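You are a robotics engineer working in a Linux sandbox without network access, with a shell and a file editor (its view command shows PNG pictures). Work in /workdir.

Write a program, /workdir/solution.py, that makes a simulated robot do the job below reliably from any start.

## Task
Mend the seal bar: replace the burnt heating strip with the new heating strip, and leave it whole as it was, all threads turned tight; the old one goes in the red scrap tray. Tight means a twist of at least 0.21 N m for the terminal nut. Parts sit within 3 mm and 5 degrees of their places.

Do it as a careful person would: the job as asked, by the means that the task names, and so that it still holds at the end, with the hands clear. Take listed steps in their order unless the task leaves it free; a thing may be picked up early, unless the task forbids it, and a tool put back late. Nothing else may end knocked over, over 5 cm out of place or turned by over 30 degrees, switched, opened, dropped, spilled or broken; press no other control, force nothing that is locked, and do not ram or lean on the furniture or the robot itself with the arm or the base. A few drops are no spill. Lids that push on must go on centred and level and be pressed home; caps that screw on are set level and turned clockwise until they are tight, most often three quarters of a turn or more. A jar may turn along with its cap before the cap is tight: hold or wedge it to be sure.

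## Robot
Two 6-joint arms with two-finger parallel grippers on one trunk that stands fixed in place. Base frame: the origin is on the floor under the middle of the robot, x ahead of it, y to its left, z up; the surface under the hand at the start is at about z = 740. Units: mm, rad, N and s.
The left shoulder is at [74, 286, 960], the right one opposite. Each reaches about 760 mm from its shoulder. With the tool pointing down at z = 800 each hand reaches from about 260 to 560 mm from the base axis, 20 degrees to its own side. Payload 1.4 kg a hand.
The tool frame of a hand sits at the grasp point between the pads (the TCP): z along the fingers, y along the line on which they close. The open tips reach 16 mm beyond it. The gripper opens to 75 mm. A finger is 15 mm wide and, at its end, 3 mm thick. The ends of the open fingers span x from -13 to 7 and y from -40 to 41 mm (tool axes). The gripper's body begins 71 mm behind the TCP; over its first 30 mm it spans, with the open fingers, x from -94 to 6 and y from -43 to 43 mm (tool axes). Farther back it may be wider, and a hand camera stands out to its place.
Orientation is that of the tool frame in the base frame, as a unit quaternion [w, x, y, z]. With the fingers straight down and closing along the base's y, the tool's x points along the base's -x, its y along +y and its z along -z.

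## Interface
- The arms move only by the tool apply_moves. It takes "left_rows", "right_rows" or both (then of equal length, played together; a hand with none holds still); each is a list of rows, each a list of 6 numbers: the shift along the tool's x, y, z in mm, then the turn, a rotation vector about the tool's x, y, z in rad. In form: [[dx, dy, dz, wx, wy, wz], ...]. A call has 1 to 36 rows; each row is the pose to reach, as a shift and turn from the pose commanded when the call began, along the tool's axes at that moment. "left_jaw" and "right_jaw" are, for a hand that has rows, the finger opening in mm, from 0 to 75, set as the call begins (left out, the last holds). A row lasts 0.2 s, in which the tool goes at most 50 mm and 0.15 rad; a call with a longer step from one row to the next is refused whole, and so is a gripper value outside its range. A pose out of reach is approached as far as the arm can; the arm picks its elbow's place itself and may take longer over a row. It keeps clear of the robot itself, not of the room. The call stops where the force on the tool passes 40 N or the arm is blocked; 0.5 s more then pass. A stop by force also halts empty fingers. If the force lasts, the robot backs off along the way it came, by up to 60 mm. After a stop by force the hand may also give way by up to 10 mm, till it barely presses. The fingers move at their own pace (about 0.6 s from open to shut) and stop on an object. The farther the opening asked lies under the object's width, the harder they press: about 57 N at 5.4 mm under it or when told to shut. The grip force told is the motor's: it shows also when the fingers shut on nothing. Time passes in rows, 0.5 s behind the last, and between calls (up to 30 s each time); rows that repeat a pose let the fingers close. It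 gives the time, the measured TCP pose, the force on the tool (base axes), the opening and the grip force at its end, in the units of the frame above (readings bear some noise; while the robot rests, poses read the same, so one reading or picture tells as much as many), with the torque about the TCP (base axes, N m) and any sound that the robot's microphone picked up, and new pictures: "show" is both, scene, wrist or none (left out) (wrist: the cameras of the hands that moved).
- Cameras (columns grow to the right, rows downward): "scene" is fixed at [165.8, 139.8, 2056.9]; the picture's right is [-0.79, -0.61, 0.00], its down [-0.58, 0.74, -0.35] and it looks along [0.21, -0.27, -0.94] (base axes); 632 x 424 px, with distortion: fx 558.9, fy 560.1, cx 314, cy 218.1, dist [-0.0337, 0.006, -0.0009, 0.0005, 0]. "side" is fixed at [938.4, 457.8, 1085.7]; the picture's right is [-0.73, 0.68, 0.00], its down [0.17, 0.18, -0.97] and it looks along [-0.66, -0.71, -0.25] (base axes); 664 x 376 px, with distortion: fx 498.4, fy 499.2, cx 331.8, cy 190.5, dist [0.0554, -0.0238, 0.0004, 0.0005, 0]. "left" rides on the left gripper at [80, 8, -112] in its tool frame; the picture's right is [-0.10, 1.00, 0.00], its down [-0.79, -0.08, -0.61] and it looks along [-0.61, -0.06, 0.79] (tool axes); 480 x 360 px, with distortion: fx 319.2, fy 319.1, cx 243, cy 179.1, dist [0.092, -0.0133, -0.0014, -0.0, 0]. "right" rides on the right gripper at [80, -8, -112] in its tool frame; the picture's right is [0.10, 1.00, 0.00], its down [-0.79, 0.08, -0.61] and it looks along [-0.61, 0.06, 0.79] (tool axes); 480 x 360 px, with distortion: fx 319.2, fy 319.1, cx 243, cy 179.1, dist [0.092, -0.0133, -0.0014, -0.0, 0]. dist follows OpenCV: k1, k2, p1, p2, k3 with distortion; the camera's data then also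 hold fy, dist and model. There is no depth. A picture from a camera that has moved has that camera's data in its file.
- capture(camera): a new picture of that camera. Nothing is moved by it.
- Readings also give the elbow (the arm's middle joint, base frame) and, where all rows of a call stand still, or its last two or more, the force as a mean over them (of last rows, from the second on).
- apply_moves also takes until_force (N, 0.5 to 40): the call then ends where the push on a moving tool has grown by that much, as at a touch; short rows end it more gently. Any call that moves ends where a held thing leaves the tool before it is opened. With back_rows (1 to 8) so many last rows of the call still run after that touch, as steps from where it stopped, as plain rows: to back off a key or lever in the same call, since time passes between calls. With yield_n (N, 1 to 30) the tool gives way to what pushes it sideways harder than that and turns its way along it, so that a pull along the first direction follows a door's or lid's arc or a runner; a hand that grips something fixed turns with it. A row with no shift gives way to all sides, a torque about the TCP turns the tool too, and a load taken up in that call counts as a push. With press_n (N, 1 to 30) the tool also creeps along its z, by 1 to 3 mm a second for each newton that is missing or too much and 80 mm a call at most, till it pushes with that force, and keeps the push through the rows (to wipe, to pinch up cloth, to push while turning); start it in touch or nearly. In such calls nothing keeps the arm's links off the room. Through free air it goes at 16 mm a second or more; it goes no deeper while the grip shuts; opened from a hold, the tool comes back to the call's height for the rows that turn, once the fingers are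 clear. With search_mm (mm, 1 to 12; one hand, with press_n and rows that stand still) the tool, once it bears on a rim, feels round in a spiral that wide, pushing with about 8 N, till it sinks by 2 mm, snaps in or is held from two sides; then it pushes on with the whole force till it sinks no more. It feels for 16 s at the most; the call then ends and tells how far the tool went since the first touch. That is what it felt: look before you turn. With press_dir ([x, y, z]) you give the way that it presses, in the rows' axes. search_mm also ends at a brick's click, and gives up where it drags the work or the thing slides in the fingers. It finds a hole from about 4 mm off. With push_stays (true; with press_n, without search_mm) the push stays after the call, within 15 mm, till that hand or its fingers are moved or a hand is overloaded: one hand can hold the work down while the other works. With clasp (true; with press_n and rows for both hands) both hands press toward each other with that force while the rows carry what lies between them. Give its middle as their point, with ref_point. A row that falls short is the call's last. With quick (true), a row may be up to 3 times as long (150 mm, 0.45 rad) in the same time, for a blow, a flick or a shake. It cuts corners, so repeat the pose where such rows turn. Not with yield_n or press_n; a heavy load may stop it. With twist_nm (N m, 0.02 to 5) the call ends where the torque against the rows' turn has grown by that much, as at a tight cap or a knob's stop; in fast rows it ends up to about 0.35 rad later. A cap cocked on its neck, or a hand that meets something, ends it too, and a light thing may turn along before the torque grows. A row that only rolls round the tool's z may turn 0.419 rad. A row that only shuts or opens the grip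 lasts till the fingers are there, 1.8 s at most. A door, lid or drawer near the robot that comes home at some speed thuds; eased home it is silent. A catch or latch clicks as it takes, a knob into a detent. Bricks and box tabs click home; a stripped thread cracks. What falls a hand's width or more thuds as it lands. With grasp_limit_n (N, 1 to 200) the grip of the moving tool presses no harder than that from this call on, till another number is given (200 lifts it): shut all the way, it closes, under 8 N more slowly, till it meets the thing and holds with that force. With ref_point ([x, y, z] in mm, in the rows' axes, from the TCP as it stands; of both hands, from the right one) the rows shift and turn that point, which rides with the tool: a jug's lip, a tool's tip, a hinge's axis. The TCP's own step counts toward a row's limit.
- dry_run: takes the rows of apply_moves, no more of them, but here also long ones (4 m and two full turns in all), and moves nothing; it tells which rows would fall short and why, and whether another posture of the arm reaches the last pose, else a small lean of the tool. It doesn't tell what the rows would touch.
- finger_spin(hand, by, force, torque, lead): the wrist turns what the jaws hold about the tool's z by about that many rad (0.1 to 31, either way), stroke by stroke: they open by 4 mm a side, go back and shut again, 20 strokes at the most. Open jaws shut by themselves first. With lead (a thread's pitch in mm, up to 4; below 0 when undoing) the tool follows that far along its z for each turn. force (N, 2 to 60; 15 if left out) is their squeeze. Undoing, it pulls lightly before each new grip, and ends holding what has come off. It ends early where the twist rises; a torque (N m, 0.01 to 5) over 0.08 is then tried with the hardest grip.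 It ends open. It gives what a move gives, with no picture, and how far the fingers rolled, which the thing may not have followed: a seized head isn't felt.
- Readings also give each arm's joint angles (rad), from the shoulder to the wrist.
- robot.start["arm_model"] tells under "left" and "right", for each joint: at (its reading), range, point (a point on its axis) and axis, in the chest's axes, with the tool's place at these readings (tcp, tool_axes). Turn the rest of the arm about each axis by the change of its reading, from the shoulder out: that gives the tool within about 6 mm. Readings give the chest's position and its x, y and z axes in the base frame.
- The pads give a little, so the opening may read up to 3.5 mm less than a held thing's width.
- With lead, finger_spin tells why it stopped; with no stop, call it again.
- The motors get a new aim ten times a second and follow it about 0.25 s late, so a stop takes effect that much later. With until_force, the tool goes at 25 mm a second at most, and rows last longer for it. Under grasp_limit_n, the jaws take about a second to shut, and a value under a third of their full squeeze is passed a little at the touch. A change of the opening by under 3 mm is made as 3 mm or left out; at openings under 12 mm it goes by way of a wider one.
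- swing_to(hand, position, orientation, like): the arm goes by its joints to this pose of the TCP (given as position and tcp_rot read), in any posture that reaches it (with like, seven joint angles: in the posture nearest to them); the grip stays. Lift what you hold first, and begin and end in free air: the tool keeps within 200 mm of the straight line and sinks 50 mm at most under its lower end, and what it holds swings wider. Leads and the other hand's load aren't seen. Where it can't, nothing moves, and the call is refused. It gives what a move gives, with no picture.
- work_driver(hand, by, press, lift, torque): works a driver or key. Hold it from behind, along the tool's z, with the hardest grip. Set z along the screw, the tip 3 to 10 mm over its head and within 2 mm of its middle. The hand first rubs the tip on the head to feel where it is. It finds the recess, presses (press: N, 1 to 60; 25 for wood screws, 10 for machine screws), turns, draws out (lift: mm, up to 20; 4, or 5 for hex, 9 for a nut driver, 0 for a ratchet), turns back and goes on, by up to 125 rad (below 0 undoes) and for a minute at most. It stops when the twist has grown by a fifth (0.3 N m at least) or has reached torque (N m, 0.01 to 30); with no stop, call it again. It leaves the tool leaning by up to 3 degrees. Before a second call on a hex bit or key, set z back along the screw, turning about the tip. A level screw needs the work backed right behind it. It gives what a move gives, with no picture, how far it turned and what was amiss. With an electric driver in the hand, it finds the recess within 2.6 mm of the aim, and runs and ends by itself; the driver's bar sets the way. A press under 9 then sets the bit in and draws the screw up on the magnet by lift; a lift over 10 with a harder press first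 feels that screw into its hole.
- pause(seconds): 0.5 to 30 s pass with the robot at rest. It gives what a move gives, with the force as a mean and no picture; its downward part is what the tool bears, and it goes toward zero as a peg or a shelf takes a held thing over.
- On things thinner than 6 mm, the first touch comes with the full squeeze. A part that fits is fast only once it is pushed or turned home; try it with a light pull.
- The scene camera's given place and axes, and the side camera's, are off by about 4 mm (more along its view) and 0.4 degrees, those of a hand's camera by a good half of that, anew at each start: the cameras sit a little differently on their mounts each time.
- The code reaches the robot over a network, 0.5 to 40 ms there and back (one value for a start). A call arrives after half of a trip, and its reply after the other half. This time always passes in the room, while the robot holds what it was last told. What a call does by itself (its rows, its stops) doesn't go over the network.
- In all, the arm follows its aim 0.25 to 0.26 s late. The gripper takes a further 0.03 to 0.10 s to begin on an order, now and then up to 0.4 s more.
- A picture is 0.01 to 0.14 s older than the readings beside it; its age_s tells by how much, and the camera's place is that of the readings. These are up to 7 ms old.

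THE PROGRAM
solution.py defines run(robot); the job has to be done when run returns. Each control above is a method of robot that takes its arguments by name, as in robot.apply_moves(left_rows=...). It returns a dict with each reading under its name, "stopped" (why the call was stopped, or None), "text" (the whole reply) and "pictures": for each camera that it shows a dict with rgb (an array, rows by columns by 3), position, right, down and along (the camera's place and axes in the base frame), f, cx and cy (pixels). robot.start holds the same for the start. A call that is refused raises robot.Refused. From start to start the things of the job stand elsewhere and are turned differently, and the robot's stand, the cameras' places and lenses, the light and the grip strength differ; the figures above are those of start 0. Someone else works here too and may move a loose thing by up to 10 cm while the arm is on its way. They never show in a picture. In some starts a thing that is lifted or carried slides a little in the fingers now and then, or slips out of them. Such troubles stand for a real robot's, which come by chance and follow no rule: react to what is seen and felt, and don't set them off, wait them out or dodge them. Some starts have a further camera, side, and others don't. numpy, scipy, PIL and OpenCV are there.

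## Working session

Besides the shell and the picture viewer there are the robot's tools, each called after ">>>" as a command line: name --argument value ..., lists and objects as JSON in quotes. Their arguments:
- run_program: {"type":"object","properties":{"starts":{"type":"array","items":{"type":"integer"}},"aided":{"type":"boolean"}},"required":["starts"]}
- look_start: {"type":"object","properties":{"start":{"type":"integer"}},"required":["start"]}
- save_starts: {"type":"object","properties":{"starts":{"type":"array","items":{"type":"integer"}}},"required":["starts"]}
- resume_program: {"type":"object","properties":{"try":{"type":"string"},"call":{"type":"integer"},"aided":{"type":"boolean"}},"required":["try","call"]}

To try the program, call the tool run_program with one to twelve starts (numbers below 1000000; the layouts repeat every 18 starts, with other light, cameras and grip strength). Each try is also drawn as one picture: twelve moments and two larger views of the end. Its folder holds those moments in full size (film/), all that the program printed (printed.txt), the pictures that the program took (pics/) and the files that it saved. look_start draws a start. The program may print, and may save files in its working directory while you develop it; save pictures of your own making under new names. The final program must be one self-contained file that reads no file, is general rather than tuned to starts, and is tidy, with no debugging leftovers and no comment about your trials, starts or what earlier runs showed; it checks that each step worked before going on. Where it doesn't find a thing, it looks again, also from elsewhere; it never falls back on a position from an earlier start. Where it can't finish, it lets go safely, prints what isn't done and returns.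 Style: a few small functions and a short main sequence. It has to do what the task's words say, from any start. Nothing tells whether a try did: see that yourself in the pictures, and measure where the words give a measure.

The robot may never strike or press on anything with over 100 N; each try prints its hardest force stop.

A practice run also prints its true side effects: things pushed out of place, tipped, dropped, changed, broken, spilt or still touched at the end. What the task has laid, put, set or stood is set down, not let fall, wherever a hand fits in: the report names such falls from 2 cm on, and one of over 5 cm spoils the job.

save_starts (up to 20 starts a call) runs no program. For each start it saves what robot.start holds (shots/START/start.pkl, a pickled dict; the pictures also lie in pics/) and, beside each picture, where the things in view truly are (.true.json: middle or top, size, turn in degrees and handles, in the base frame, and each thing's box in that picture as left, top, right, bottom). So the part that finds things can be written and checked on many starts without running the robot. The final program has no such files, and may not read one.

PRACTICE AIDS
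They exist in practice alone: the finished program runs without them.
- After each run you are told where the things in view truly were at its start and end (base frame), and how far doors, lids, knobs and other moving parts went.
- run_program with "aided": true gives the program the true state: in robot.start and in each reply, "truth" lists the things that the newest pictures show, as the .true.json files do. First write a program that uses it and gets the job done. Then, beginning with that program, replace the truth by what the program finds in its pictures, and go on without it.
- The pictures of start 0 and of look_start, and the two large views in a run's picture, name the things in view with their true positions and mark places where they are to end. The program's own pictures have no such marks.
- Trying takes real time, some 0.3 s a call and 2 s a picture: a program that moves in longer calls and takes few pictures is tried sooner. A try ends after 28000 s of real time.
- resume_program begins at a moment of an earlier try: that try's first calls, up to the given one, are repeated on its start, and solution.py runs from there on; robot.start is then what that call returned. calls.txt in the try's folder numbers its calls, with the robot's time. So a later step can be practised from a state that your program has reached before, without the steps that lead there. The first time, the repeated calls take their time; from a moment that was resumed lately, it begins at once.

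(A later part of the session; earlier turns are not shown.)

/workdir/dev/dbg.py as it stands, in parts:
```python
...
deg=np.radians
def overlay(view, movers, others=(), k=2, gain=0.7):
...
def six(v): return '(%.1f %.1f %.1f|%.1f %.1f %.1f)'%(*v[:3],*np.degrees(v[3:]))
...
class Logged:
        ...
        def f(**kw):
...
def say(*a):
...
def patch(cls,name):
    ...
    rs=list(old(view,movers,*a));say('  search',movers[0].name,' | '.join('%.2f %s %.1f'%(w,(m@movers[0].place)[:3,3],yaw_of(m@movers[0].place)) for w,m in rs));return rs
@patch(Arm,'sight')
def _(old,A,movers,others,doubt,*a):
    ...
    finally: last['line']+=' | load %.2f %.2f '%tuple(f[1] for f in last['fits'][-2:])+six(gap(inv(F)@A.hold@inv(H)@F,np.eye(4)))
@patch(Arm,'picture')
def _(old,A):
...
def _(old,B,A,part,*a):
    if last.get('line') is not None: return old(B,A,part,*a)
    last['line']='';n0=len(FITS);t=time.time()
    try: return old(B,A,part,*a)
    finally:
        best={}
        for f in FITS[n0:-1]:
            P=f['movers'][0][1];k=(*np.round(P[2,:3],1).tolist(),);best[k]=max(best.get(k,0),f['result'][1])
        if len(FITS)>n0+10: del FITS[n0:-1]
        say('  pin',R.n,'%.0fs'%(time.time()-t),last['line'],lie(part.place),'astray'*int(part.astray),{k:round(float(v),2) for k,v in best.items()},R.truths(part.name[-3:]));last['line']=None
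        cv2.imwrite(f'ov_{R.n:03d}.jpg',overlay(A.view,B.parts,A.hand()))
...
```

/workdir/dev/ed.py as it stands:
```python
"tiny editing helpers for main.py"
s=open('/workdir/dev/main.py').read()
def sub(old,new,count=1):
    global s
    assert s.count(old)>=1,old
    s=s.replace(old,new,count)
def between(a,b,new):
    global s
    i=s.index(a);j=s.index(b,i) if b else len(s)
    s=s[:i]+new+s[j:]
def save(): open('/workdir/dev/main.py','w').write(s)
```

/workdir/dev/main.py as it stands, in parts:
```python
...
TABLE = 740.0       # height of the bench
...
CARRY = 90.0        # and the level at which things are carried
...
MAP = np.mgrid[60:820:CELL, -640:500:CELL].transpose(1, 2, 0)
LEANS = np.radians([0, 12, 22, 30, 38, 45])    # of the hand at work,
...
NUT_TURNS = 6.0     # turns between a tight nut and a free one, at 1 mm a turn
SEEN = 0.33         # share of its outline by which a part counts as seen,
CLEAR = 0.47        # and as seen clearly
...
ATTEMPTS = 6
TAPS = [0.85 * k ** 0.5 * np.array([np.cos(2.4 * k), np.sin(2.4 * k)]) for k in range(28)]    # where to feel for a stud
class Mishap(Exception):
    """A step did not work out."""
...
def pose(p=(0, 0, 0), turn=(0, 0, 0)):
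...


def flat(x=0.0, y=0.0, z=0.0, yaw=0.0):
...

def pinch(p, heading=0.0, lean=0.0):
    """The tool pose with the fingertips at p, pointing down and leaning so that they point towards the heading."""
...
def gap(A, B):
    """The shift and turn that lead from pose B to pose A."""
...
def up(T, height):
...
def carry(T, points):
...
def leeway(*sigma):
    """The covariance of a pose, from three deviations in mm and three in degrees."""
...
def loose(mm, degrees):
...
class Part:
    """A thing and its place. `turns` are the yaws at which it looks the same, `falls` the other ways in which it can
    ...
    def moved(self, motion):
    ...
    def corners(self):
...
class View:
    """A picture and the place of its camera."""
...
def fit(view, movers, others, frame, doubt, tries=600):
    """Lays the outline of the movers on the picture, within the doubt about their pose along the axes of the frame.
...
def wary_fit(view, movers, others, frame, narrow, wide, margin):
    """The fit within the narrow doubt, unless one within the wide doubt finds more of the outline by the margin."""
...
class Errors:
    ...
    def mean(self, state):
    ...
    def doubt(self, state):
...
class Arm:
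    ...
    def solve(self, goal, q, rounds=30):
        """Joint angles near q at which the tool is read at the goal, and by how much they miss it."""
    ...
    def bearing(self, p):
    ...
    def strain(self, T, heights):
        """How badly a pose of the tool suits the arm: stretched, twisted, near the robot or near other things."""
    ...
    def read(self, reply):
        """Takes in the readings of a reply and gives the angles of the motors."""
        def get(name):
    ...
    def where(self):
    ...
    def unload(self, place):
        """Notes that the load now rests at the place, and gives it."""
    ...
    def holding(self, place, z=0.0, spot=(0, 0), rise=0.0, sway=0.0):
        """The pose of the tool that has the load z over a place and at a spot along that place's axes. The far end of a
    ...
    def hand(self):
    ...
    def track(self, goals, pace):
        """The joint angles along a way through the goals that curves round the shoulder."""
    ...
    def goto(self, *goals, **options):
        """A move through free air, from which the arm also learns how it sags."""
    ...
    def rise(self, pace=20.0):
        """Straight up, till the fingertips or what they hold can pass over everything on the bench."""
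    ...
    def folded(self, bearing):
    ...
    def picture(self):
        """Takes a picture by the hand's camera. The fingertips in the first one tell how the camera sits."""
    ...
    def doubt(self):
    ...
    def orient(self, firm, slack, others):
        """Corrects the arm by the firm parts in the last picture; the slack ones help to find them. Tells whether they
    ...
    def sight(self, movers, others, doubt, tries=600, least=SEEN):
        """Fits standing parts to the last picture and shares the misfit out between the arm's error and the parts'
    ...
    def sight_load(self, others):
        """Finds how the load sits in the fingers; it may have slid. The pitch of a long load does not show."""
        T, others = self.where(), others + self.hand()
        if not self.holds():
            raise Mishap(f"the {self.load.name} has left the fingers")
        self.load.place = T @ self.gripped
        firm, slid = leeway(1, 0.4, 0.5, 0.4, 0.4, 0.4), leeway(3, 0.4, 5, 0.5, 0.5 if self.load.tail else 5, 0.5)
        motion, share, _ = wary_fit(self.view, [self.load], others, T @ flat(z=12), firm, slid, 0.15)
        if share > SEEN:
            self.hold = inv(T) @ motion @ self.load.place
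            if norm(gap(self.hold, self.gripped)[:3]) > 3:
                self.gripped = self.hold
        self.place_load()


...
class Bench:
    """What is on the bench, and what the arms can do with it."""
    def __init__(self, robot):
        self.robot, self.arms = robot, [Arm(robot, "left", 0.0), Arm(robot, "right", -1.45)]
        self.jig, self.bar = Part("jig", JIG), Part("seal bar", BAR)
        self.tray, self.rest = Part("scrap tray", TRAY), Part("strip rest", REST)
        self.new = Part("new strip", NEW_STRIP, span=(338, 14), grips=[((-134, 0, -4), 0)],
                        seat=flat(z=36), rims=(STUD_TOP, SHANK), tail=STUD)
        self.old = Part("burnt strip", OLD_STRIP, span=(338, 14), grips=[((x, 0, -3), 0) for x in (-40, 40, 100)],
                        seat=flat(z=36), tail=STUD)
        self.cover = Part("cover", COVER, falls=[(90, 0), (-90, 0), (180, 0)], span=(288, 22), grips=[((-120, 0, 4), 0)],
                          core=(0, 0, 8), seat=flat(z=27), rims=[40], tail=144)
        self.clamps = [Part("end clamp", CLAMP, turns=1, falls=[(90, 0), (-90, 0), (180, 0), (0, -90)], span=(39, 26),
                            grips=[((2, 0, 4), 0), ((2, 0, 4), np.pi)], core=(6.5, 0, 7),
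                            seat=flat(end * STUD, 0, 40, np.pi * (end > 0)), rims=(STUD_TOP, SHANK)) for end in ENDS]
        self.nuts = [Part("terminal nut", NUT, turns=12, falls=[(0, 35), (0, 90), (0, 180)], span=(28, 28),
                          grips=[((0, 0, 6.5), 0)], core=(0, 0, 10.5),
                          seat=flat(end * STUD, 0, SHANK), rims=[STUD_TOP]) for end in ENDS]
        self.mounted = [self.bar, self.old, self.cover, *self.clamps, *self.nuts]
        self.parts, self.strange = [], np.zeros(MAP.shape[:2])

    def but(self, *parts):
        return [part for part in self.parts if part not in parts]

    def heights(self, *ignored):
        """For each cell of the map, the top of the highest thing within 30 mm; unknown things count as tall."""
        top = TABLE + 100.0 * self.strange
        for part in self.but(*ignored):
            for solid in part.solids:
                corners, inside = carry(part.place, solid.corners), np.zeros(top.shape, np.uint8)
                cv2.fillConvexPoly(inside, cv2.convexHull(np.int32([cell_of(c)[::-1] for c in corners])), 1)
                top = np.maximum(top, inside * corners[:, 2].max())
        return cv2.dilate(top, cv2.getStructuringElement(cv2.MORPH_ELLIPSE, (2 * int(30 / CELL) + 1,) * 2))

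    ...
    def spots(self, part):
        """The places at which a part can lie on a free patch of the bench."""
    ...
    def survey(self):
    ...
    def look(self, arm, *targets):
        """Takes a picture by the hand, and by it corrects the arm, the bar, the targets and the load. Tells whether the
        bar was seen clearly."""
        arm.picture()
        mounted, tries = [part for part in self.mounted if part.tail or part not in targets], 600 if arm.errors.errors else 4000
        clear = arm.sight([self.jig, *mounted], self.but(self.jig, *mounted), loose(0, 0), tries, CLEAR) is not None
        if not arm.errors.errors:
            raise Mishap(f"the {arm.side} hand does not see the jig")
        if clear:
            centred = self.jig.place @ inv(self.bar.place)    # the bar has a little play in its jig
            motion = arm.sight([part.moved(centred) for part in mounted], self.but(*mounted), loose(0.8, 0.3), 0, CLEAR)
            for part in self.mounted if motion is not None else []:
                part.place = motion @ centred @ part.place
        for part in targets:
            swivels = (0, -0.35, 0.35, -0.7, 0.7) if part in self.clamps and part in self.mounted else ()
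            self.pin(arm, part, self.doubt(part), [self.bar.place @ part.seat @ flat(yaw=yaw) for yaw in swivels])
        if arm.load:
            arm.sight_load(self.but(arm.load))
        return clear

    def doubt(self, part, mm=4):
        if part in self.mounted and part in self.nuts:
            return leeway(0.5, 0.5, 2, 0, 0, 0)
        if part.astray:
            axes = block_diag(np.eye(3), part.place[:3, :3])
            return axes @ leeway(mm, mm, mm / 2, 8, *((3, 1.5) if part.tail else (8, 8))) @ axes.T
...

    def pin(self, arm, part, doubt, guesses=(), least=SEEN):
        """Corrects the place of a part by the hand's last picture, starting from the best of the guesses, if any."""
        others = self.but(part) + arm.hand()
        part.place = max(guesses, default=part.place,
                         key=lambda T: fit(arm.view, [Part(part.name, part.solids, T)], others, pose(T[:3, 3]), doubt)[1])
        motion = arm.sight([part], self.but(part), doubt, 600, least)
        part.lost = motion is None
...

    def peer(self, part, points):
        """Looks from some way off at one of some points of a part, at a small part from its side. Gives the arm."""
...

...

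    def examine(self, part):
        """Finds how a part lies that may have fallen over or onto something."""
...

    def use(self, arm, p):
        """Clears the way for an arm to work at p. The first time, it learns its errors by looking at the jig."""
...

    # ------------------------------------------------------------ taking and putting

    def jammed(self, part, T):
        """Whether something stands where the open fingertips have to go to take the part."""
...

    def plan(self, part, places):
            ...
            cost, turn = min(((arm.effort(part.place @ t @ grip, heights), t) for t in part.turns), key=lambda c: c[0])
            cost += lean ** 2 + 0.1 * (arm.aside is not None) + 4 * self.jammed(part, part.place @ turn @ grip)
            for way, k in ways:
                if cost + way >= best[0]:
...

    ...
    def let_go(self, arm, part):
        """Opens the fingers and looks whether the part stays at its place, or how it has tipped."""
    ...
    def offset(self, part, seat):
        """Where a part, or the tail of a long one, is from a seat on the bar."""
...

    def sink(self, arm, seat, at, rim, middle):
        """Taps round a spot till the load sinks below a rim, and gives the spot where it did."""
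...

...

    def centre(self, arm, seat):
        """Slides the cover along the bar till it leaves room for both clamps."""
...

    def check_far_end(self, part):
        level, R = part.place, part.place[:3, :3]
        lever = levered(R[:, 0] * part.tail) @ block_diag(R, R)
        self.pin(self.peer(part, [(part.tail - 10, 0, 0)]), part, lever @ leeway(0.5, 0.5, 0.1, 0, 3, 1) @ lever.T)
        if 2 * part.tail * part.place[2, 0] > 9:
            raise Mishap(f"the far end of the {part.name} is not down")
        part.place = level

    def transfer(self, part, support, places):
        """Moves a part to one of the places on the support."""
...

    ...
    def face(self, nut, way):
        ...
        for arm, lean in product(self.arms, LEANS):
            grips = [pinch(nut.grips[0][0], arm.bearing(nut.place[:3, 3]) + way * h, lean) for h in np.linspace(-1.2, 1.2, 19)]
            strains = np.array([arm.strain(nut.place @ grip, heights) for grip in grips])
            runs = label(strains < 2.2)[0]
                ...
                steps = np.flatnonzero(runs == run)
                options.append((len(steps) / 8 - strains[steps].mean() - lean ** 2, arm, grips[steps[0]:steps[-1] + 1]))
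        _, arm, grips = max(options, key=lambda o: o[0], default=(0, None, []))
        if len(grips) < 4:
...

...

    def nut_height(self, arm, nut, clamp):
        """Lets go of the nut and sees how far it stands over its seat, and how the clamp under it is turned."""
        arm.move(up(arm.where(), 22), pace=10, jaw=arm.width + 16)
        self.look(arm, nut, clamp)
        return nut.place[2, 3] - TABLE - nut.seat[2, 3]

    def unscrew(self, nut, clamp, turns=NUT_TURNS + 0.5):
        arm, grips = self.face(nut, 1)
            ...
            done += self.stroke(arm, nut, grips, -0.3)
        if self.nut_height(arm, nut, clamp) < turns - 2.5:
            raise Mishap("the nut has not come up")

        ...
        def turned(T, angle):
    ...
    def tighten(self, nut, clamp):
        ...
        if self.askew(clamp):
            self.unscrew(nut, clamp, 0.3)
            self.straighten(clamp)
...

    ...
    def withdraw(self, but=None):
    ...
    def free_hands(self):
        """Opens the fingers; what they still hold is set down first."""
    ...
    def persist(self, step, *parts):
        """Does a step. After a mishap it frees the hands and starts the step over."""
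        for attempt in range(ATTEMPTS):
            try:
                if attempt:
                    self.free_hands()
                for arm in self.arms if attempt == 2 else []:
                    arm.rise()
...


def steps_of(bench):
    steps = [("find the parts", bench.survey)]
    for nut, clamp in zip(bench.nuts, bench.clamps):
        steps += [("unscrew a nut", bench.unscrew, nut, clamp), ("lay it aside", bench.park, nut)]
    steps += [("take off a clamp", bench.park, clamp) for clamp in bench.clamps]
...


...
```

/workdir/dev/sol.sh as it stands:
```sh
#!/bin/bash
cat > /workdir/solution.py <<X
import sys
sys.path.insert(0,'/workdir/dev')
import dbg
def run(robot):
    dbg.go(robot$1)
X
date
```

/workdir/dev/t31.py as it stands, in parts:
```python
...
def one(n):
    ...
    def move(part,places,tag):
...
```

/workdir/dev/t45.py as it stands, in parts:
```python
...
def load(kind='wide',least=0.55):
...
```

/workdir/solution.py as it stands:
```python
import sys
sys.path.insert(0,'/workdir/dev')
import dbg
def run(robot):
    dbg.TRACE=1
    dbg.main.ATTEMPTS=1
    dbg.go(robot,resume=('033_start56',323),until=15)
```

```bash
cd /workdir/dev && cat > e2.py <<'E'
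from ed import *
sub('''        motion, share, _ = wary_fit(self.view, [self.load], others, T @ flat(z=12), firm, slid, 0.15)
        if share > SEEN:
            self.hold = inv(T) @ motion @ self.load.place
            if norm(gap(self.hold, self.gripped)[:3]) > 3:
                self.gripped = self.hold
''','''        pads = T @ flat(z=12)
        motion, share, _ = wary_fit(self.view, [self.load], others, pads, firm, slid, 0.15)
        if share > SEEN:
            self.hold = inv(T) @ motion @ self.load.place
            if norm(gap(motion @ pads, pads)[:3]) > 3:
                self.gripped = self.hold
''')
sub('''        self.parts, self.strange = [], np.zeros(MAP.shape[:2])
''','''        self.parts, self.strange = [], np.zeros(MAP.shape[:2])
        self.attempt, self.dice = 0, np.random.default_rng(0)
''')
sub('''    def heights(self, *ignored):''','''    def whim(self):
        """A random cost that makes a step go another way after it has failed twice."""
        return 0.6 * max(0, self.attempt - 1) * self.dice.random()

    def heights(self, *ignored):''')
between('''        arm.picture()
        mounted, tries''','''    def doubt(self, part, mm=4):''','''        arm.picture()
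        firm = [part for part in self.mounted if part is self.bar or part in self.nuts and part not in targets]
        slack = [part for part in self.mounted if part not in firm and (part.tail or part not in targets)]
        clear = arm.orient([self.jig, *firm], slack, self.but(self.jig, *firm, *slack))
        if not arm.errors.errors:
            raise Mishap(f"the {arm.side} hand does not see the jig")
        if clear:
            centred = self.jig.place @ inv(self.bar.place)    # the bar has a little play in its jig
            motion = arm.sight([part.moved(centred) for part in firm], self.but(*firm), loose(0.8, 0.3), 0, CLEAR)
            for part in self.mounted if motion is not None else []:
                part.place = motion @ centred @ part.place
        for part in targets:
            swivels = np.arange(-8, 10) * np.pi / 9 if part in self.clamps and part in self.mounted else ()
            self.pin(arm, part, self.doubt(part), [self.bar.place @ part.seat @ flat(yaw=yaw) for yaw in swivels])
            if part in self.mounted:
                part.place[2, 3] = max(part.place[2, 3], TABLE + part.seat[2, 3])
        if arm.load:
            arm.sight_load(self.but(arm.load))
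        return clear

''')
between('''        others = self.but(part) + arm.hand()
        part.place = max(guesses''','''        motion = arm.sight([part], self.but(part), doubt, 600, least)''','''        def worth(T):
            share = fit(arm.view, [Part(part.name, part.solids, T)], self.but(part) + arm.hand(), pose(T[:3, 3]), doubt)[1]
            return share - 0.03 * norm(gap(T, part.place)[3:])

        part.place = max(guesses, default=part.place, key=worth)
''')
between('''    def peer(self, part, points):''','''    def examine(self, part):''','''    def vantages(self, arms, part, points, away):
        """Arms and their poses for a look at one of some points of a part, the best first. It shows best from its side,
        except for the end of a long one."""
        def cost(arm, T):
            endwise = 0 if part.tail else 1 - abs(T[:3, 1] @ part.place[:3, 0])
            return arm.strain(T, heights) + endwise + 0.6 * (arm.aside is not None) + self.whim()

        heights = self.heights()
        views = [(arm, pinch(p, arm.bearing(p) + h, lean) @ flat(30, 0, -away))
                 for arm, p, h, lean in product(arms, carry(part.place, points), np.linspace(-1.2, 1.2, 5), LEANS[:4])]
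        return sorted(views, key=lambda view: cost(*view))

    def peer(self, part, points):
        """Looks from some way off at one of some points of a part. Gives the arm."""
        arm, T = self.vantages(self.arms, part, points, 100)[0]
        self.use(arm, T[:3, 3])
        arm.goto(T, jaw=45)
        self.look(arm)
        return arm

''')
between('''        if not arm.errors.errors:
            ends = [''','''    # ------------------------------------------------------------ taking and putting''','''        if not arm.errors.errors:
            for _, T in self.vantages([arm], self.bar, [(x, 0, 30) for x in (-130, 130)], 140)[:9:3]:
                with suppress(Mishap):
                    arm.goto(T)
                    return self.look(arm)

''')
sub('''            cost += lean ** 2 + 0.1 * (arm.aside is not None) + 4 * self.jammed(part, part.place @ turn @ grip)
''','''            cost += lean ** 2 + 0.1 * (arm.aside is not None) + 4 * self.jammed(part, part.place @ turn @ grip) + self.whim()
''')
sub('''                options.append((len(steps) / 8 - strains[steps].mean() - lean ** 2, arm, grips[steps[0]:steps[-1] + 1]))
''','''                worth = len(steps) / 8 - strains[steps].mean() - lean ** 2 - self.whim()
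                options.append((worth, arm, grips[steps[0]:steps[-1] + 1]))
''')
sub('''        for attempt in range(ATTEMPTS):
            try:
                if attempt:
                    self.free_hands()
                for arm in self.arms if attempt == 2 else []:''','''        for self.attempt in range(ATTEMPTS):
            try:
                if self.attempt:
                    self.free_hands()
                for arm in self.arms if self.attempt == 2 else []:''')
# nuts
sub('''    def nut_height(self, arm, nut, clamp):
        """Lets go of the nut and sees how far it stands over its seat, and how the clamp under it is turned."""
        arm.move(up(arm.where(), 22), pace=10, jaw=arm.width + 16)
        self.look(arm, nut, clamp)
''','''    def nut_height(self, arm, nut, *others):
        """Lets go of the nut and sees how far it stands over its seat. The other parts are looked at, too."""
        arm.move(up(arm.where(), 22), pace=10, jaw=arm.width + 16)
        self.look(arm, nut, *others)
''')
sub("def unscrew(self, nut, clamp, turns","def unscrew(self, nut, turns")
sub("if self.nut_height(arm, nut, clamp) < turns - 2.5:","if self.nut_height(arm, nut) < turns - 2.5:")
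sub("self.unscrew(nut, clamp, 0.3)","self.unscrew(nut, 0.3)")
sub('''    for nut, clamp in zip(bench.nuts, bench.clamps):
        steps += [("unscrew a nut", bench.unscrew, nut, clamp),''','''    for nut in bench.nuts:
        steps += [("unscrew a nut", bench.unscrew, nut),''')
sub('''            grips = [pinch(nut.grips[0][0], arm.bearing(nut.place[:3, 3]) + way * h, lean) for h in np.linspace(-1.2, 1.2, 19)]
''','''            point = (0, 0, 8.5 + 3 * lean)    # high enough for the fingers to miss the clamp
            grips = [pinch(point, arm.bearing(nut.place[:3, 3]) + way * h, lean) for h in np.linspace(-1.2, 1.2, 19)]
''')
# threading
between('''    def sink(self, arm, seat, at, rim, middle):''','''    def centre(self, arm, seat):''','''    def tap(self, arm, seat, at, rim, last, spot):
        """Lifts the load over a rim, lowers it at another spot and tells how far over the rim it is then read."""
        arm.move(at(rim + 3.5, last), at(rim + 3.5, spot), at(rim - 6.5, spot), pace=4)
        return self.offset(arm.load, seat)[2] - rim

    def sink(self, arm, seat, at, rim, last, middle):
        """Taps round a spot till the load sinks below a rim, and gives the spot where it did."""
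        for spot in TAPS + middle:
            if self.tap(arm, seat, at, rim, last, spot) < -4:
                return spot
            last = spot
        raise Mishap(f"the {arm.load.name} does not go on")

    def thread(self, arm, seat):
        """Lowers the load over a stud, or the cover over the strip, down to its seat. A first tap beside the mark feels
        the true level. A long part goes tail first, as the camera shows that end; its far end sways as it sinks, till
        it catches."""
        part, floor = arm.load, NUT_TURNS * (arm.load in self.nuts)
        top = part.rims[0] + 8

        def at(height, spot=(0, 0), far=None, sway=0.0):
            return arm.holding(self.bar.place @ seat, height, spot, max(top - height, 8) if far is None else far - height, sway)

        arm.goto(at(CARRY + 5 - seat[2, 3]))
        self.look(arm)
        arm.goto(at(top + 8 * (part is self.cover)), pace=12)
        if not self.look(arm):
            raise Mishap("the bar is not seen clearly")
        backwards, sideways = (inv(self.bar.place @ seat) @ arm.where())[:2, :2].T
        middle = -0.8 * backwards    # a load looks a little farther off than it is
        spot = middle + 5 * sideways
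        seat = up(seat, self.tap(arm, seat, at, part.rims[0], spot, spot) + 1)
        for rim in part.rims:
            spot = middle = self.sink(arm, seat, at, rim, spot, middle)
        if part.tail:
            arm.move(*[at(2 + (rim - 8) * 0.8 ** k, spot + (np.sin(1.3 * k), 0), top * (1 - k / 32),
                          5 * np.sin(0.8 * k) * np.sin(0.1 * k) ** 0.5) for k in range(32)])
            arm.move(at(-2, spot, far=-1.5), pace=5)
        else:
            arm.move(at(floor - 4, spot - (2.5 * (part in self.clamps), 0)), pace=3)    # keep a clamp off the cover's end
        arm.picture()
        arm.sight_load(self.but(part))
        if self.offset(part, seat)[2] > floor + (4 if part.tail else 2.5):
            raise Mishap(f"the {part.name} does not go down")
        seat[2, 3] = part.seat[2, 3]
        self.mounted.append(arm.unload(up(self.bar.place @ seat, floor)))
        if part is self.cover:
            self.centre(arm, seat)
        self.let_go(arm, part)
        if part.tail:
            self.check_far_end(part)

''')
between('''    def check_far_end(self, part):''','''    def transfer(self''','''    def check_far_end(self, part):
        arm = self.peer(part, [(part.tail - 10, 0, 0)])
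        level, caught = leeway(1.5, 1, 0.7, 0.3, 0.1, 0.2), leeway(1.5, 1, 0.7, 2, 3, 1)
        motion = wary_fit(arm.view, [part], self.but(part) + arm.hand(), part.place @ flat(-part.tail), level, caught, 0.12)[0]
        if 2 * part.tail * (motion @ part.place)[2, 0] > 9:
            raise Mishap(f"the far end of the {part.name} is not down")

''')
save()
E
python3 e2.py && python3 -c "import main"; cat t31.py
```

```text
"offline: survey on the saved starts and plan every transfer"
import sys,json,glob
from multiprocessing import Pool
import cv2;cv2.setNumThreads(1)
from dbg import *
import dbg,io
SC=pickle.load(open('/tmp/scenes.pkl','rb'))
def one(n):
    dbg.OUT=io.StringIO()
    start,pic=SC[n]
    class Rb:
        Refused=KeyError
    Rb.start=start;dbg.R=type('L',(),dict(n=0))
    B=Bench(Rb);B.overviews=lambda:iter([View(pic)])
    out=f'{n}: '
    try: B.survey()
    except Mishap as e: return out+str(e)
    import re
    ''.join(max(re.findall(r'(0\.\d\d) \[',l)) for l in dbg.OUT.getvalue().splitlines() if 'search' in l)
    T={t['name']:np.array(t['centre'][:2]) for f in glob.glob(f'/workdir/shots/{n%18}/pics/*.true.json') for t in json.load(open(f))['things'] if 'centre' in t}
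    e=[p.place[:2,3]-T.get(k,np.nan) for p,k in((B.jig,'non-stick cover'),(B.tray,'red scrap tray'),(B.new,'new heating strip'),(B.rest,'strip rest'))]
    ' err '+' '.join('%.0f'%norm(x-e[0]) for x in e[1:])
    def move(part,places,tag):
        nonlocal out
        t=time.time()
        try: A,grip,turn,k=B.plan(part,places)
        except Mishap: out+=f' | {tag} NONE';return
        H=B.heights(part);c=A.effort(part.place@turn@grip,H),A.effort(places[k]@grip,H)
        out+=(' | %s %s%.0f %.1f %.1f'%(tag,A.side[0],np.degrees(np.arccos(-grip[2,2])),*c))*int(max(c)>0.8 or tag=='co')+(' %.0fs'%(time.time()-t))*(time.time()-t>3)
        part.place=places[k]
    B.transfer=lambda p,su,pl:move(p,[su.place@x for x in pl],p.name.split()[-1][:2])
    for p in B.nuts+B.clamps+[B.cover]: B.park(p)
    out+=' z%.0f'%B.cover.place[2,3]
    H=B.heights();sp=B.spots(B.nuts[0])
    for A in []:
        e=[sum(A.effort(s@pinch((0,0,6),0,t),H) for t in TILTS[[0,-1]]) for s in sp];s=sp[np.argmin(e)];out+=' T%s %.1f'%(A.side[0],min(e))
    im=np.uint8(np.clip((H-TABLE)*2.2+(H>TABLE)*40,0,255));im=cv2.cvtColor(im,cv2.COLOR_GRAY2BGR)
    for p in B.parts:
        for so in p.solids: cv2.polylines(im,[cv2.convexHull(np.int32([cell_of(c)[::-1] for c in carry(p.place,so.corners)]))],True,(0,0,255) if p is B.cover else (0,255,0))
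    cv2.imwrite(f'/tmp/h{n%18:02d}.png',im[::-1,::-1])
    move(B.old,[B.tray.place@flat(z=5)@t for t in B.old.turns],'old')
    for p in [B.new,B.cover]+B.clamps+B.nuts: move(p,[B.bar.place@p.seat@t for t in p.turns],p.name.split()[-1][:2])
    return out
if __name__=='__main__':
    with Pool(2) as p:
        for o in p.imap(one,[int(a) for a in sys.argv[1:]] or sorted(SC,key=lambda n:n%18)): print(o,flush=True)
```

```bash
cd /workdir/dev && python3 t44.py "nut back" 033 032 | cut -c1-200; python3 t44.py "new strip" 033 | cut -c1-200;  python3 t44.py "cover back" 033 | cut -c1-200; python3 t44.py "clamp back" 033 | cut -c1-200
```

```text
033_start56 13 5.2 5.5
033_start56 15 4.6 4.4
033_start58 13 11.5 6.2 6.7
033_start58 15 5.1 5.
033_start61 13 9.2 9. 8.9 7.5 8.7 8.7 8.6 9 4 4
033_start61 15 5.6 5.2
033_start63 13 7. 5.8
033_start63 15 7.5 4.1 3.9
033_start68 13 7.9 8. 7.7 7.7 8. 8. 8. 8 8 8 8 8 8 8 8 8 8 8 8 8 8 8 8 13 12 8 8 8 X X X X X X
033_start69 13 6.6 6.5
033_start69 15 5.1 4.5
033_start71 13 5.1 5.5
033_start71 15 10.6 10.4 10.2 10.1 10.3 10.3 4.8 4
033_start56 p9 22. 11.3 0.8
033_start58 p9 22.2 12.3 -0.5
033_start61 p9 22.6 12.1 -0.7
033_start63 p9 25.4 25.4 25.2 23. 11.3 -1.8
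033_start68 p9 20. 12.5 -0.3
033_start69 p9 20.2 10.8 0.8
033_start71 p9 22. 11.9 -1.9
033_start56 10 6.6 1.8 -0. -0. -0.
033_start58 10 4.2 0. -0. -0. -0. -0.
033_start61 10 7.3 -0.9 0.
033_start63 10 6.3 0.5 X 6.1 1.2 X 5.3 2 -0 -0 -0 -0
033_start68 10 6. -1.5 0. 0. 0. 0.
033_start69 10 5.5 -2.1 -0. 0. 0. 0.
033_start71 10 7.1 4. X 6.6 3. -0. -0. X 6 -0 X 6 -3 -0
033_start56 11 17.6 13.6 13.5 13.5 4. -1.
033_start56 12 17.3 12.4 6. -1.5
033_start58 11 16.6 13.7 5.1 -0.3
033_start58 12 18.2 6.7 -0.5
033_start61 11 25.6 25.6 24.6 25.5 17.6 14.4 14.2 14 14 14 14 14 14 14 14 14 14 14 14 14 14 14 14 14 14 14 14 14 14 14 14 14 14 X 26 26 19 8 0
033_start61 12 18.5 12.9 8. -0.9
033_start63 11 22.9 23.1 23.1 23.1 23.4 23. 23.3 16 12 12 7 -2
033_start63 12 23.1 23.6 23.5 17.9 12.5 7. -1.3
033_start68 11 25.4 25.3 26.2 25.4 25.4 25.7 25.3 25 26 26 26 26 25 26 28 27 27 27 27 27 16 16 16 16 16 5 -0
033_start68 12 18.7 15.6 15.6 15.4 15.5 6.2 -1.8
033_start69 11 17.7 14.5 14.5 14.6 7.2 0.3
033_start69 12 18. 8.4 -0.6
033_start71 11 24.7 25.1 15.7 14.2 3.4 -0.1
033_start71 12 18.5 12.5 7. -1.5
```

```bash
cd /workdir/dev && cat > e3.py <<'E'
from ed import *
between('''    def tap(self, arm, seat, at, rim, last, spot):''','''    def centre(self, arm, seat):''','''    def poised(self, arm, seat, height, spot=(0, 0), far=None, sway=0.0):
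        """The pose of the tool that has the load at a height over a seat on the bar. The far end of a long load stays
        clear of the rims unless its height is given."""
        far = max(arm.load.rims[0], height) + 8 if far is None else far
        return arm.holding(self.bar.place @ seat, height, spot, far - height, sway)

    def tap(self, arm, seat, rim, last, spot):
        """Lifts the load over a rim, lowers it at another spot and tells how far over the rim it is then read."""
        arm.move(*[self.poised(arm, seat, rim + z, xy) for z, xy in ((4.5, last), (4.5, spot), (-6.5, spot))], pace=4)
        return self.offset(arm.load, seat)[2] - rim

    def sink(self, arm, seat, rim, last, middle):
        """Taps round the middle till the load sinks below a rim, and gives the spot where it did."""
        for spot in TAPS + middle:
            if self.tap(arm, seat, rim, last, spot) < -3.4:
                return spot
            last = spot
        raise Mishap(f"the {arm.load.name} does not go on")

    def descend(self, arm, seat, floor):
        """Feels the load's way down to the floor over its seat. A first tap beside the mark tells the true level. A long
        part goes tail first, as the camera shows that end; its far end sways as it sinks, till it catches."""
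        part = arm.load
        backwards, sideways = (inv(self.bar.place @ seat) @ arm.where())[:2, :2].T
        middle = -0.8 * backwards    # a load looks a little farther off than it is
        spot = middle + 5 * sideways
        seat = up(seat, self.tap(arm, seat, part.rims[0], spot, spot))
        for rim in part.rims:
            spot = middle = self.sink(arm, seat, rim, spot, middle)
        if part.tail:
            arm.move(*[self.poised(arm, seat, 2.5 + (rim - 8) * 0.8 ** k, spot + (np.sin(1.3 * k), 0),
                                   (part.rims[0] + 8) * (1 - k / 32), 5 * np.sin(0.8 * k) * np.sin(0.1 * k) ** 0.5)
                       for k in range(32)])
            arm.move(self.poised(arm, seat, -1.5, spot, far=-1), pace=5)
        else:    # a clamp is kept off the cover's end
            arm.move(self.poised(arm, seat, floor - 3.5, spot - (2.5 * (part in self.clamps), 0)), pace=3)
        arm.picture()
        arm.sight_load(self.but(part))
        if self.offset(part, seat)[2] > floor + (5 if part.tail else 2.7):
            raise Mishap(f"the {part.name} does not go down")

    def thread(self, arm, seat):
        """Brings the load over a stud, or the cover over the strip, and leaves it on its seat."""
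        part, floor = arm.load, NUT_TURNS * (arm.load in self.nuts)
        arm.goto(self.poised(arm, seat, CARRY + 5 - seat[2, 3]))
        self.look(arm)
        arm.goto(self.poised(arm, seat, part.rims[0] + (16 if part is self.cover else 8)), pace=12)
        if not self.look(arm):
            raise Mishap("the bar is not seen clearly")
        self.descend(arm, seat, floor)
        self.mounted.append(arm.unload(up(self.bar.place @ seat, floor)))
        if part is self.cover:
            self.centre(arm, seat)
        self.let_go(arm, part)
        if part.tail:
            self.check_far_end(part)

''')
save()
E
python3 e3.py && python3 - <<'E'
import re
p='/workdir/dev/dbg.py';s=open(p).read()
a=s.index("@patch(Arm,'sight')");b=s.index("@patch(Arm,'picture')")
s=s[:a]+'''@patch(Arm,'orient')
def _(old,A,*a):
    T=A.where();n=len(last.setdefault('fits',[]));r=old(A,*a)
    if any(f[1] for f in last['fits'][n:]): last['line']+=' | jig '+'/'.join('%.2f'%f[1] for f in last['fits'][n:])+(' arm'+six(gap(A.where(),T)) if r else ' unclear')
    return r
@patch(Arm,'sight')
def _(old,A,movers,others,doubt,*a):
    T=A.where();m=old(A,movers,others,doubt,*a);sh=last['fits'][-1][1];P=movers[0].place
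    if sh: last['line']+=' | %s %.2f'%(movers[0].name[:9],sh)+('' if m is None else ' %.1f %.1f %.1f %.1f°'%(*gap(m@P,P)[:3],np.degrees(gap(m@P,P)[5]))+(' pitch %.1f'%np.degrees((m@P)[2,0]) if abs((m@P)[2,0])>1e-3 else ''))
    return m
@patch(Arm,'sight_load')
def _(old,A,others):
    F=flat(z=12);H=A.gripped;n=len(last['fits']);alone=last.get('line') is None
    if alone: last['line']=''
    try: old(A,others)
    finally:
        last['line']+=' | load '+'/'.join('%.2f'%f[1] for f in last['fits'][n:])+six(gap(inv(F)@A.hold@inv(H)@F,np.eye(4)))
        if alone: say('  held',R.n,last['line']);last['line']=None;cv2.imwrite(f'ov_{R.n:03d}.jpg',overlay(A.view,[A.load],A.hand()))
@patch(Bench,'check_far_end')
def _(old,B,part):
    try: return old(B,part)
    finally:
        fs=[f for f in FITS[-2:] if f['movers'][0][0]==part.name]
        say('  far end',' | '.join('%.2f %s'%(f['result'][1],carry(inv(part.place)@f['result'][0]@part.place,(part.tail,0,0))-(part.tail,0,0)) for f in fs))
'''+s[b:]
s=s.replace("    if last.get('line') is not None: return old(B,A,part,*a)\n","    if last.get('line') is not None:\n        n0=len(FITS)\n        try: return old(B,A,part,*a)\n        finally: del FITS[n0:-1]\n")
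s+='''
def touch(B):
    "how deep are the fingertips truly"
    nut=B.nuts[0]
    for A in B.arms:
        for lean in deg([0,30]):
            H=B.heights()
            c=[(A.strain(T,H)+min(abs(norm(s[:2,3]-e[:2])-80)+abs(gap(s,flat(yaw=np.arctan2(*(e-s[:3,3])[1::-1])))[5])*60 for e in carry(B.bar.place,[(-140,0,0),(140,0,0)]))/20,T) for s in B.spots(nut) if norm(s[:2,3]-B.bar.place[:2,3])<260 for T in [s@pinch((0,0,0),0,lean)]]
            cost,T=min(c,key=lambda x:x[0])
            if cost>4: continue
            B.use(A,T[:3,3]);A.goto(up(T,110),jaw=30);B.look(A);A.goto(up(T,25));B.look(A)
            zs=[]
            for z in (8,6,4,2,0,-2,-4,-6):
                A.move(up(T,z),pace=2);zs.append(carry(A.where(),(-1.2+6.1*lean,0,14.7))[2]-TABLE)
            B.look(A)
            say('TOUCH',A.side,'lean %.0f'%np.degrees(lean),np.array(zs),'seen',np.array([min(p.corners()[:,2]) for p in A.hand()[:2]])-TABLE,'F',R.log[-2]['r'][A.side+'_ft_force'])
            A.rise()
    B.withdraw()
'''
open(p,'w').write(s)
E
cat > t48.py <<'E'
"offline: first-look poses for all layouts"
import io
from multiprocessing import Pool
import cv2;cv2.setNumThreads(1)
from dbg import *
import dbg
SC=pickle.load(open('/tmp/scenes.pkl','rb'))
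def one(n):
    dbg.OUT=io.StringIO();start,pic=SC[n]
    class Rb: Refused=KeyError
    Rb.start=start;dbg.R=type('L',(),dict(n=0))
    B=Bench(Rb);B.overviews=lambda:iter([View(pic)]);B.survey();out=f'{n%18:2d}';H=B.heights()
    for A in B.arms:
        for _,T in B.vantages([A],B.bar,[(x,0,30) for x in (-130,130)],140)[:9:3]:
            A.q=A.solve(A.folded(A.bearing(T[:3,3])),A.zero)[0]
            try: A.track([T],35);ok=''
            except Mishap: ok='X'
            out+=' | %s %.1f l%.0f e%.1f%s'%(A.side[0],A.strain(T,H),np.degrees(np.arccos(-T[2,2])),abs(T[:3,1]@B.bar.place[:3,0]),ok)
    return out
if __name__=='__main__':
    with Pool(2) as p:
        for o in p.imap(one,sorted(SC,key=lambda n:n%18)): print(o,flush=True)
E
time python3 t48.py
```

```text
 0 | l 0.0 l30 e1.0 | l 0.6 l30 e0.8 | l inf l12 e0.0X | r 0.0 l0 e1.0 | r 0.1 l30 e1.0 | r 0.2 l0 e0.9
 0 | l 0.0 l30 e1.0 | l 0.7 l30 e0.8 | l inf l12 e0.0X | r 0.0 l0 e1.0 | r 0.1 l30 e1.0 | r 0.2 l0 e0.9
 1 | l 0.0 l22 e1.0 | l 0.0 l30 e1.0 | l 0.1 l22 e0.9 | r 0.2 l0 e1.0 | r 0.3 l12 e1.0 | r 0.1 l30 e0.7
 1 | l 0.0 l22 e1.0 | l 0.0 l30 e1.0 | l 0.1 l22 e0.9 | r 0.2 l0 e1.0 | r 0.1 l12 e0.8 | r 0.1 l30 e0.7
 2 | l 0.0 l22 e1.0 | l 0.1 l30 e0.9 | l 0.1 l22 e0.8 | r 0.1 l0 e0.9 | r 0.1 l22 e0.7 | r 0.1 l30 e0.7
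 3 | l 0.0 l30 e1.0 | l 0.1 l30 e0.8 | l 0.6 l22 e0.8 | r 0.0 l0 e1.0 | r 0.2 l0 e0.9 | r 0.1 l30 e0.8
 3 | l 0.0 l30 e1.0 | l 0.1 l30 e0.8 | l 1.0 l22 e0.8 | r 0.1 l0 e1.0 | r 0.3 l12 e1.0 | r 0.2 l0 e0.9
 4 | l 0.0 l22 e1.0 | l 0.0 l30 e0.9 | l 0.1 l22 e0.8 | r 0.0 l0 e0.9 | r 0.3 l12 e1.0 | r 0.4 l30 e1.0
 5 | l 0.0 l0 e1.0 | l 0.1 l12 e1.0 | l 0.1 l0 e0.9 | r 0.1 l0 e1.0 | r 0.1 l30 e1.0 | r 0.0 l12 e0.7
 5 | l 0.0 l0 e1.0 | l 0.1 l12 e1.0 | l 0.1 l0 e1.0 | r 0.1 l0 e1.0 | r 0.1 l30 e1.0 | r 0.0 l22 e0.7
 6 | l 0.0 l30 e1.0 | l 1.1 l30 e0.7 | l 2.8 l22 e1.0 | r 0.1 l0 e0.9 | r 0.1 l30 e0.9 | r 0.1 l30 e0.8
 6 | l 0.0 l30 e1.0 | l 1.5 l30 e0.7 | l inf l0 e0.2X | r 0.1 l0 e0.9 | r 0.1 l30 e0.9 | r 0.2 l30 e0.8
 7 | l 0.0 l22 e1.0 | l 0.0 l30 e0.9 | l 0.1 l22 e0.8 | r 0.1 l0 e0.9 | r 0.3 l12 e1.0 | r 0.3 l30 e1.0
 8 | l 0.0 l22 e1.0 | l 0.0 l30 e1.0 | l 0.1 l22 e0.9 | r 0.2 l0 e1.0 | r 0.1 l12 e0.8 | r 0.1 l30 e0.7
 9 | l 0.0 l22 e1.0 | l 0.1 l30 e0.8 | l 0.3 l22 e0.8 | r 0.1 l0 e1.0 | r 0.1 l12 e0.8 | r 0.1 l30 e0.8
10 | l 0.1 l0 e1.0 | l 0.1 l30 e1.0 | l 0.0 l12 e0.9 | r 0.0 l0 e0.9 | r 0.0 l30 e0.9 | r 0.1 l22 e1.0
10 | l 0.1 l0 e1.0 | l 0.1 l30 e1.0 | l 0.0 l12 e0.9 | r 0.0 l30 e0.9 | r 0.0 l0 e0.9 | r 0.1 l22 e1.0
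11 | l 0.0 l22 e1.0 | l 0.0 l30 e1.0 | l 0.1 l22 e0.9 | r 0.2 l0 e1.0 | r 0.3 l12 e1.0 | r 0.2 l30 e0.8
12 | l 0.1 l12 e1.0 | l 0.0 l30 e0.9 | l 0.0 l30 e0.7 | r 0.0 l30 e0.9 | r 0.1 l30 e1.0 | r 0.1 l30 e1.0
12 | l 0.1 l12 e1.0 | l 0.0 l22 e0.9 | l 0.0 l30 e0.7 | r 0.0 l12 e1.0 | r 0.1 l30 e1.0 | r 0.1 l30 e1.0
13 | l 0.0 l30 e1.0 | l 0.1 l30 e0.9 | l 0.1 l30 e0.7 | r 0.0 l0 e0.9 | r 0.2 l0 e1.0 | r 0.1 l22 e0.8
14 | l 0.0 l22 e1.0 | l 0.0 l30 e1.0 | l 0.1 l22 e0.9 | r 0.2 l0 e1.0 | r 0.1 l12 e0.8 | r 0.1 l30 e0.7
15 | l 0.0 l30 e1.0 | l 1.4 l30 e0.7 | l inf l12 e0.1X | r 0.1 l0 e1.0 | r 0.1 l30 e1.0 | r 0.1 l22 e0.8
15 | l 0.0 l30 e1.0 | l 2.1 l30 e0.7 | l inf l22 e0.1X | r 0.1 l0 e1.0 | r 0.1 l30 e1.0 | r 0.1 l22 e0.8
16 | l 0.0 l30 e1.0 | l 0.1 l30 e0.8 | l 0.8 l22 e0.8 | r 0.1 l0 e1.0 | r 0.1 l22 e0.8 | r 0.3 l0 e1.0
17 | l 0.0 l22 e1.0 | l 0.1 l22 e0.9 | l 0.2 l30 e0.9 | r 0.2 l0 e1.0 | r 0.3 l30 e1.0 | r 0.1 l30 e0.7
real	3m4.527s
user	5m48.004s
sys	0m2.049s
```

```bash
cd /workdir/dev && sed -i 's/140)\[:9:3\]/140)[:3]/' main.py && ./sol.sh ",until=1,extra=dbg.touch"
```

```text
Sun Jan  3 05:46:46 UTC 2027
```

>>> run_program --starts '[62,65,67,68]' --aided true

```text
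start 62: the program ran to its end; ended at 66 s after 35 calls; force stops 0; side effects: none; picture: runs/036_start62/film.png
truly, at the start (base frame, mm): new heating strip middle [470.0, -163.0, 756.0], turned -134.0 degrees; non-stick cover middle [439.0, -64.0, 775.0], turned -135.0 degrees; end clamp middle [546.0, 42.0, 787.0], turned -135.0 degrees; end clamp middle [333.0, -171.0, 787.0], turned 45.0 degrees; terminal nut middle [551.0, 47.0, 802.0], turned -135.0 degrees; terminal nut middle [327.0, -176.0, 802.0], turned -135.0 degrees; scrap top [409.0, 74.0, 744.0], turned -138.0 degrees; red scrap tray middle [409.0, 74.0, 752.0], turned -138.0 degrees; seal bar middle [439.0, -64.0, 775.0], turned -135.0 degrees; strip rest middle [488.0, -181.0, 747.0], turned -134.0 degrees; figure six type block middle [81.0, -361.0, 761.0], turned -135.0 degrees; leaflet middle [662.0, -247.0, 873.0], turned -134.0 degrees; figure eight type block middle [128.0, -408.0, 761.0], turned -135.0 degrees; figure seven type block middle [175.0, -455.0, 761.0], turned -135.0 degrees; type tray middle [87.0, -402.0, 746.0], turned -135.0 degrees; figure two type block middle [93.0, -443.0, 761.0], turned -135.0 degrees
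truly, at the end (base frame, mm): new heating strip middle [470.0, -163.0, 756.0], turned -134.0 degrees; non-stick cover middle [439.0, -64.0, 775.0], turned -135.0 degrees; end clamp middle [546.0, 42.0, 787.0], turned -135.0 degrees; end clamp middle [333.0, -171.0, 787.0], turned 45.0 degrees; terminal nut middle [551.0, 47.0, 802.0], turned -135.0 degrees; terminal nut middle [327.0, -176.0, 802.0], turned -135.0 degrees; scrap top [409.0, 74.0, 744.0], turned -138.0 degrees; figure two type block middle [93.0, -443.0, 761.0], turned -135.0 degrees; figure four type block middle [139.0, -490.0, 761.0], turned -135.0 degrees; figure eight type block middle [128.0, -408.0, 761.0], turned -135.0 degrees; figure seven type block middle [175.0, -455.0, 761.0], turned -135.0 degrees; type tray middle [87.0, -402.0, 746.0], turned -135.0 degrees; figure six type block middle [81.0, -361.0, 761.0], turned -135.0 degrees; type holder middle [-98.0, -588.0, 761.0], turned -135.0 degrees; clamp frame middle [4.0, -690.0, 750.0], turned -135.0 degrees; leaflet middle [145.0, -831.0, 873.0], turned -135.0 degrees

start 65: the program ran to its end; ended at 91 s after 53 calls; force stops 0; side effects: none; picture: runs/036_start65/film.png
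truly, at the start (base frame, mm): new heating strip middle [492.0, -128.0, 756.0], turned -137.0 degrees; non-stick cover middle [439.0, -64.0, 775.0], turned -135.0 degrees; end clamp middle [546.0, 42.0, 787.0], turned -135.0 degrees; end clamp middle [333.0, -171.0, 787.0], turned 45.0 degrees; terminal nut middle [551.0, 47.0, 802.0], turned -135.0 degrees; terminal nut middle [327.0, -176.0, 802.0], turned -135.0 degrees; burnt heating strip middle [439.0, -64.0, 778.0], turned -135.0 degrees; scrap top [276.0, -32.0, 744.0], turned -132.0 degrees; red scrap tray middle [276.0, -32.0, 752.0], turned -132.0 degrees; seal bar middle [439.0, -64.0, 775.0], turned -135.0 degrees; strip rest middle [509.0, -146.0, 747.0], turned -137.0 degrees; leaflet middle [626.0, -280.0, 873.0], turned -133.0 degrees; figure seven type block middle [175.0, -455.0, 761.0], turned -135.0 degrees; type tray middle [87.0, -402.0, 746.0], turned -135.0 degrees; figure four type block middle [139.0, -490.0, 761.0], turned -135.0 degrees
truly, at the end (base frame, mm): new heating strip middle [492.0, -128.0, 756.0], turned -137.0 degrees; non-stick cover middle [439.0, -64.0, 775.0], turned -135.0 degrees; end clamp middle [546.0, 42.0, 787.0], turned -135.0 degrees; end clamp middle [333.0, -171.0, 787.0], turned 45.0 degrees; terminal nut middle [551.0, 47.0, 802.0], turned -135.0 degrees; terminal nut middle [327.0, -176.0, 802.0], turned -135.0 degrees; burnt heating strip middle [439.0, -64.0, 778.0], turned -135.0 degrees; scrap top [276.0, -32.0, 744.0], turned -132.0 degrees; figure four type block middle [139.0, -490.0, 761.0], turned -135.0 degrees; figure seven type block middle [175.0, -455.0, 761.0], turned -135.0 degrees; type tray middle [87.0, -402.0, 746.0], turned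 -135.0 degrees; type holder middle [-98.0, -588.0, 761.0], turned -135.0 degrees; clamp frame middle [4.0, -690.0, 750.0], turned -135.0 degrees; leaflet middle [145.0, -831.0, 873.0], turned -135.0 degrees; red scrap tray middle [276.0, -32.0, 752.0], turned -132.0 degrees

start 67: the program ran to its end; ended at 90 s after 53 calls; force stops 0; side effects: none; picture: runs/036_start67/film.png
truly, at the start (base frame, mm): new heating strip middle [494.0, -194.0, 756.0], turned -137.0 degrees; non-stick cover middle [439.0, -135.0, 775.0], turned -135.0 degrees; end clamp middle [546.0, -29.0, 787.0], turned -135.0 degrees; end clamp middle [333.0, -242.0, 787.0], turned 45.0 degrees; terminal nut middle [551.0, -23.0, 802.0], turned -135.0 degrees; terminal nut middle [327.0, -247.0, 802.0], turned -135.0 degrees; scrap top [316.0, -110.0, 744.0], turned -131.0 degrees; red scrap tray middle [316.0, -110.0, 752.0], turned -131.0 degrees; seal bar middle [439.0, -135.0, 775.0], turned -135.0 degrees; strip rest middle [511.0, -213.0, 747.0], turned -137.0 degrees; leaflet middle [601.0, -418.0, 873.0], turned -125.0 degrees; figure eight type block middle [128.0, -479.0, 761.0], turned -135.0 degrees; figure seven type block middle [175.0, -525.0, 761.0], turned -135.0 degrees; type tray middle [87.0, -473.0, 746.0], turned -135.0 degrees; slash type block middle [46.0, -467.0, 761.0], turned -135.0 degrees; figure two type block middle [93.0, -514.0, 761.0], turned -135.0 degrees
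truly, at the end (base frame, mm): new heating strip middle [494.0, -194.0, 756.0], turned -137.0 degrees; non-stick cover middle [439.0, -135.0, 775.0], turned -135.0 degrees; end clamp middle [546.0, -29.0, 787.0], turned -135.0 degrees; end clamp middle [333.0, -242.0, 787.0], turned 45.0 degrees; terminal nut middle [551.0, -23.0, 802.0], turned -135.0 degrees; terminal nut middle [327.0, -247.0, 802.0], turned -135.0 degrees; scrap top [316.0, -110.0, 744.0], turned -131.0 degrees; figure two type block middle [93.0, -514.0, 761.0], turned -135.0 degrees; slash type block middle [46.0, -467.0, 761.0], turned -135.0 degrees; figure eight type block middle [128.0, -479.0, 761.0], turned -135.0 degrees; figure six type block middle [81.0, -432.0, 761.0], turned -135.0 degrees; figure four type block middle [139.0, -561.0, 761.0], turned -135.0 degrees; type tray middle [87.0, -473.0, 746.0], turned -135.0 degrees; figure seven type block middle [175.0, -525.0, 761.0], turned -135.0 degrees; dash type block middle [35.0, -385.0, 761.0], turned -135.0 degrees; frame nut middle [-84.0, -460.0, 748.0], turned 45.0 degrees

start 68: the program ran to its end; ended at 91 s after 53 calls; force stops 0; side effects: none; picture: runs/036_start68/film.png
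truly, at the start (base frame, mm): new heating strip middle [541.0, -97.0, 756.0], turned -142.0 degrees; non-stick cover middle [439.0, -64.0, 775.0], turned -135.0 degrees; end clamp middle [546.0, 42.0, 787.0], turned -135.0 degrees; end clamp middle [333.0, -171.0, 787.0], turned 45.0 degrees; terminal nut middle [551.0, 47.0, 802.0], turned -135.0 degrees; terminal nut middle [327.0, -176.0, 802.0], turned -135.0 degrees; scrap top [326.0, -19.0, 744.0], turned -140.0 degrees; red scrap tray middle [326.0, -19.0, 752.0], turned -140.0 degrees; seal bar middle [439.0, -64.0, 775.0], turned -135.0 degrees; strip rest middle [557.0, -117.0, 747.0], turned -142.0 degrees; type tray middle [87.0, -402.0, 746.0], turned -135.0 degrees; figure seven type block middle [175.0, -455.0, 761.0], turned -135.0 degrees
truly, at the end (base frame, mm): new heating strip middle [541.0, -97.0, 756.0], turned -142.0 degrees; non-stick cover middle [439.0, -64.0, 775.0], turned -135.0 degrees; end clamp middle [546.0, 42.0, 787.0], turned -135.0 degrees; end clamp middle [333.0, -171.0, 787.0], turned 45.0 degrees; terminal nut middle [551.0, 47.0, 802.0], turned -135.0 degrees; terminal nut middle [327.0, -176.0, 802.0], turned -135.0 degrees; scrap top [326.0, -19.0, 744.0], turned -140.0 degrees; figure two type block middle [93.0, -443.0, 761.0], turned -135.0 degrees; figure four type block middle [139.0, -490.0, 761.0], turned -135.0 degrees; figure seven type block middle [175.0, -455.0, 761.0], turned -135.0 degrees; type tray middle [87.0, -402.0, 746.0], turned -135.0 degrees; type holder middle [-98.0, -588.0, 761.0], turned -135.0 degrees; clamp frame middle [4.0, -690.0, 750.0], turned -135.0 degrees; leaflet middle [145.0, -831.0, 873.0], turned -135.0 degrees; red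 scrap tray middle [326.0, -19.0, 752.0], turned -140.0 degrees
```

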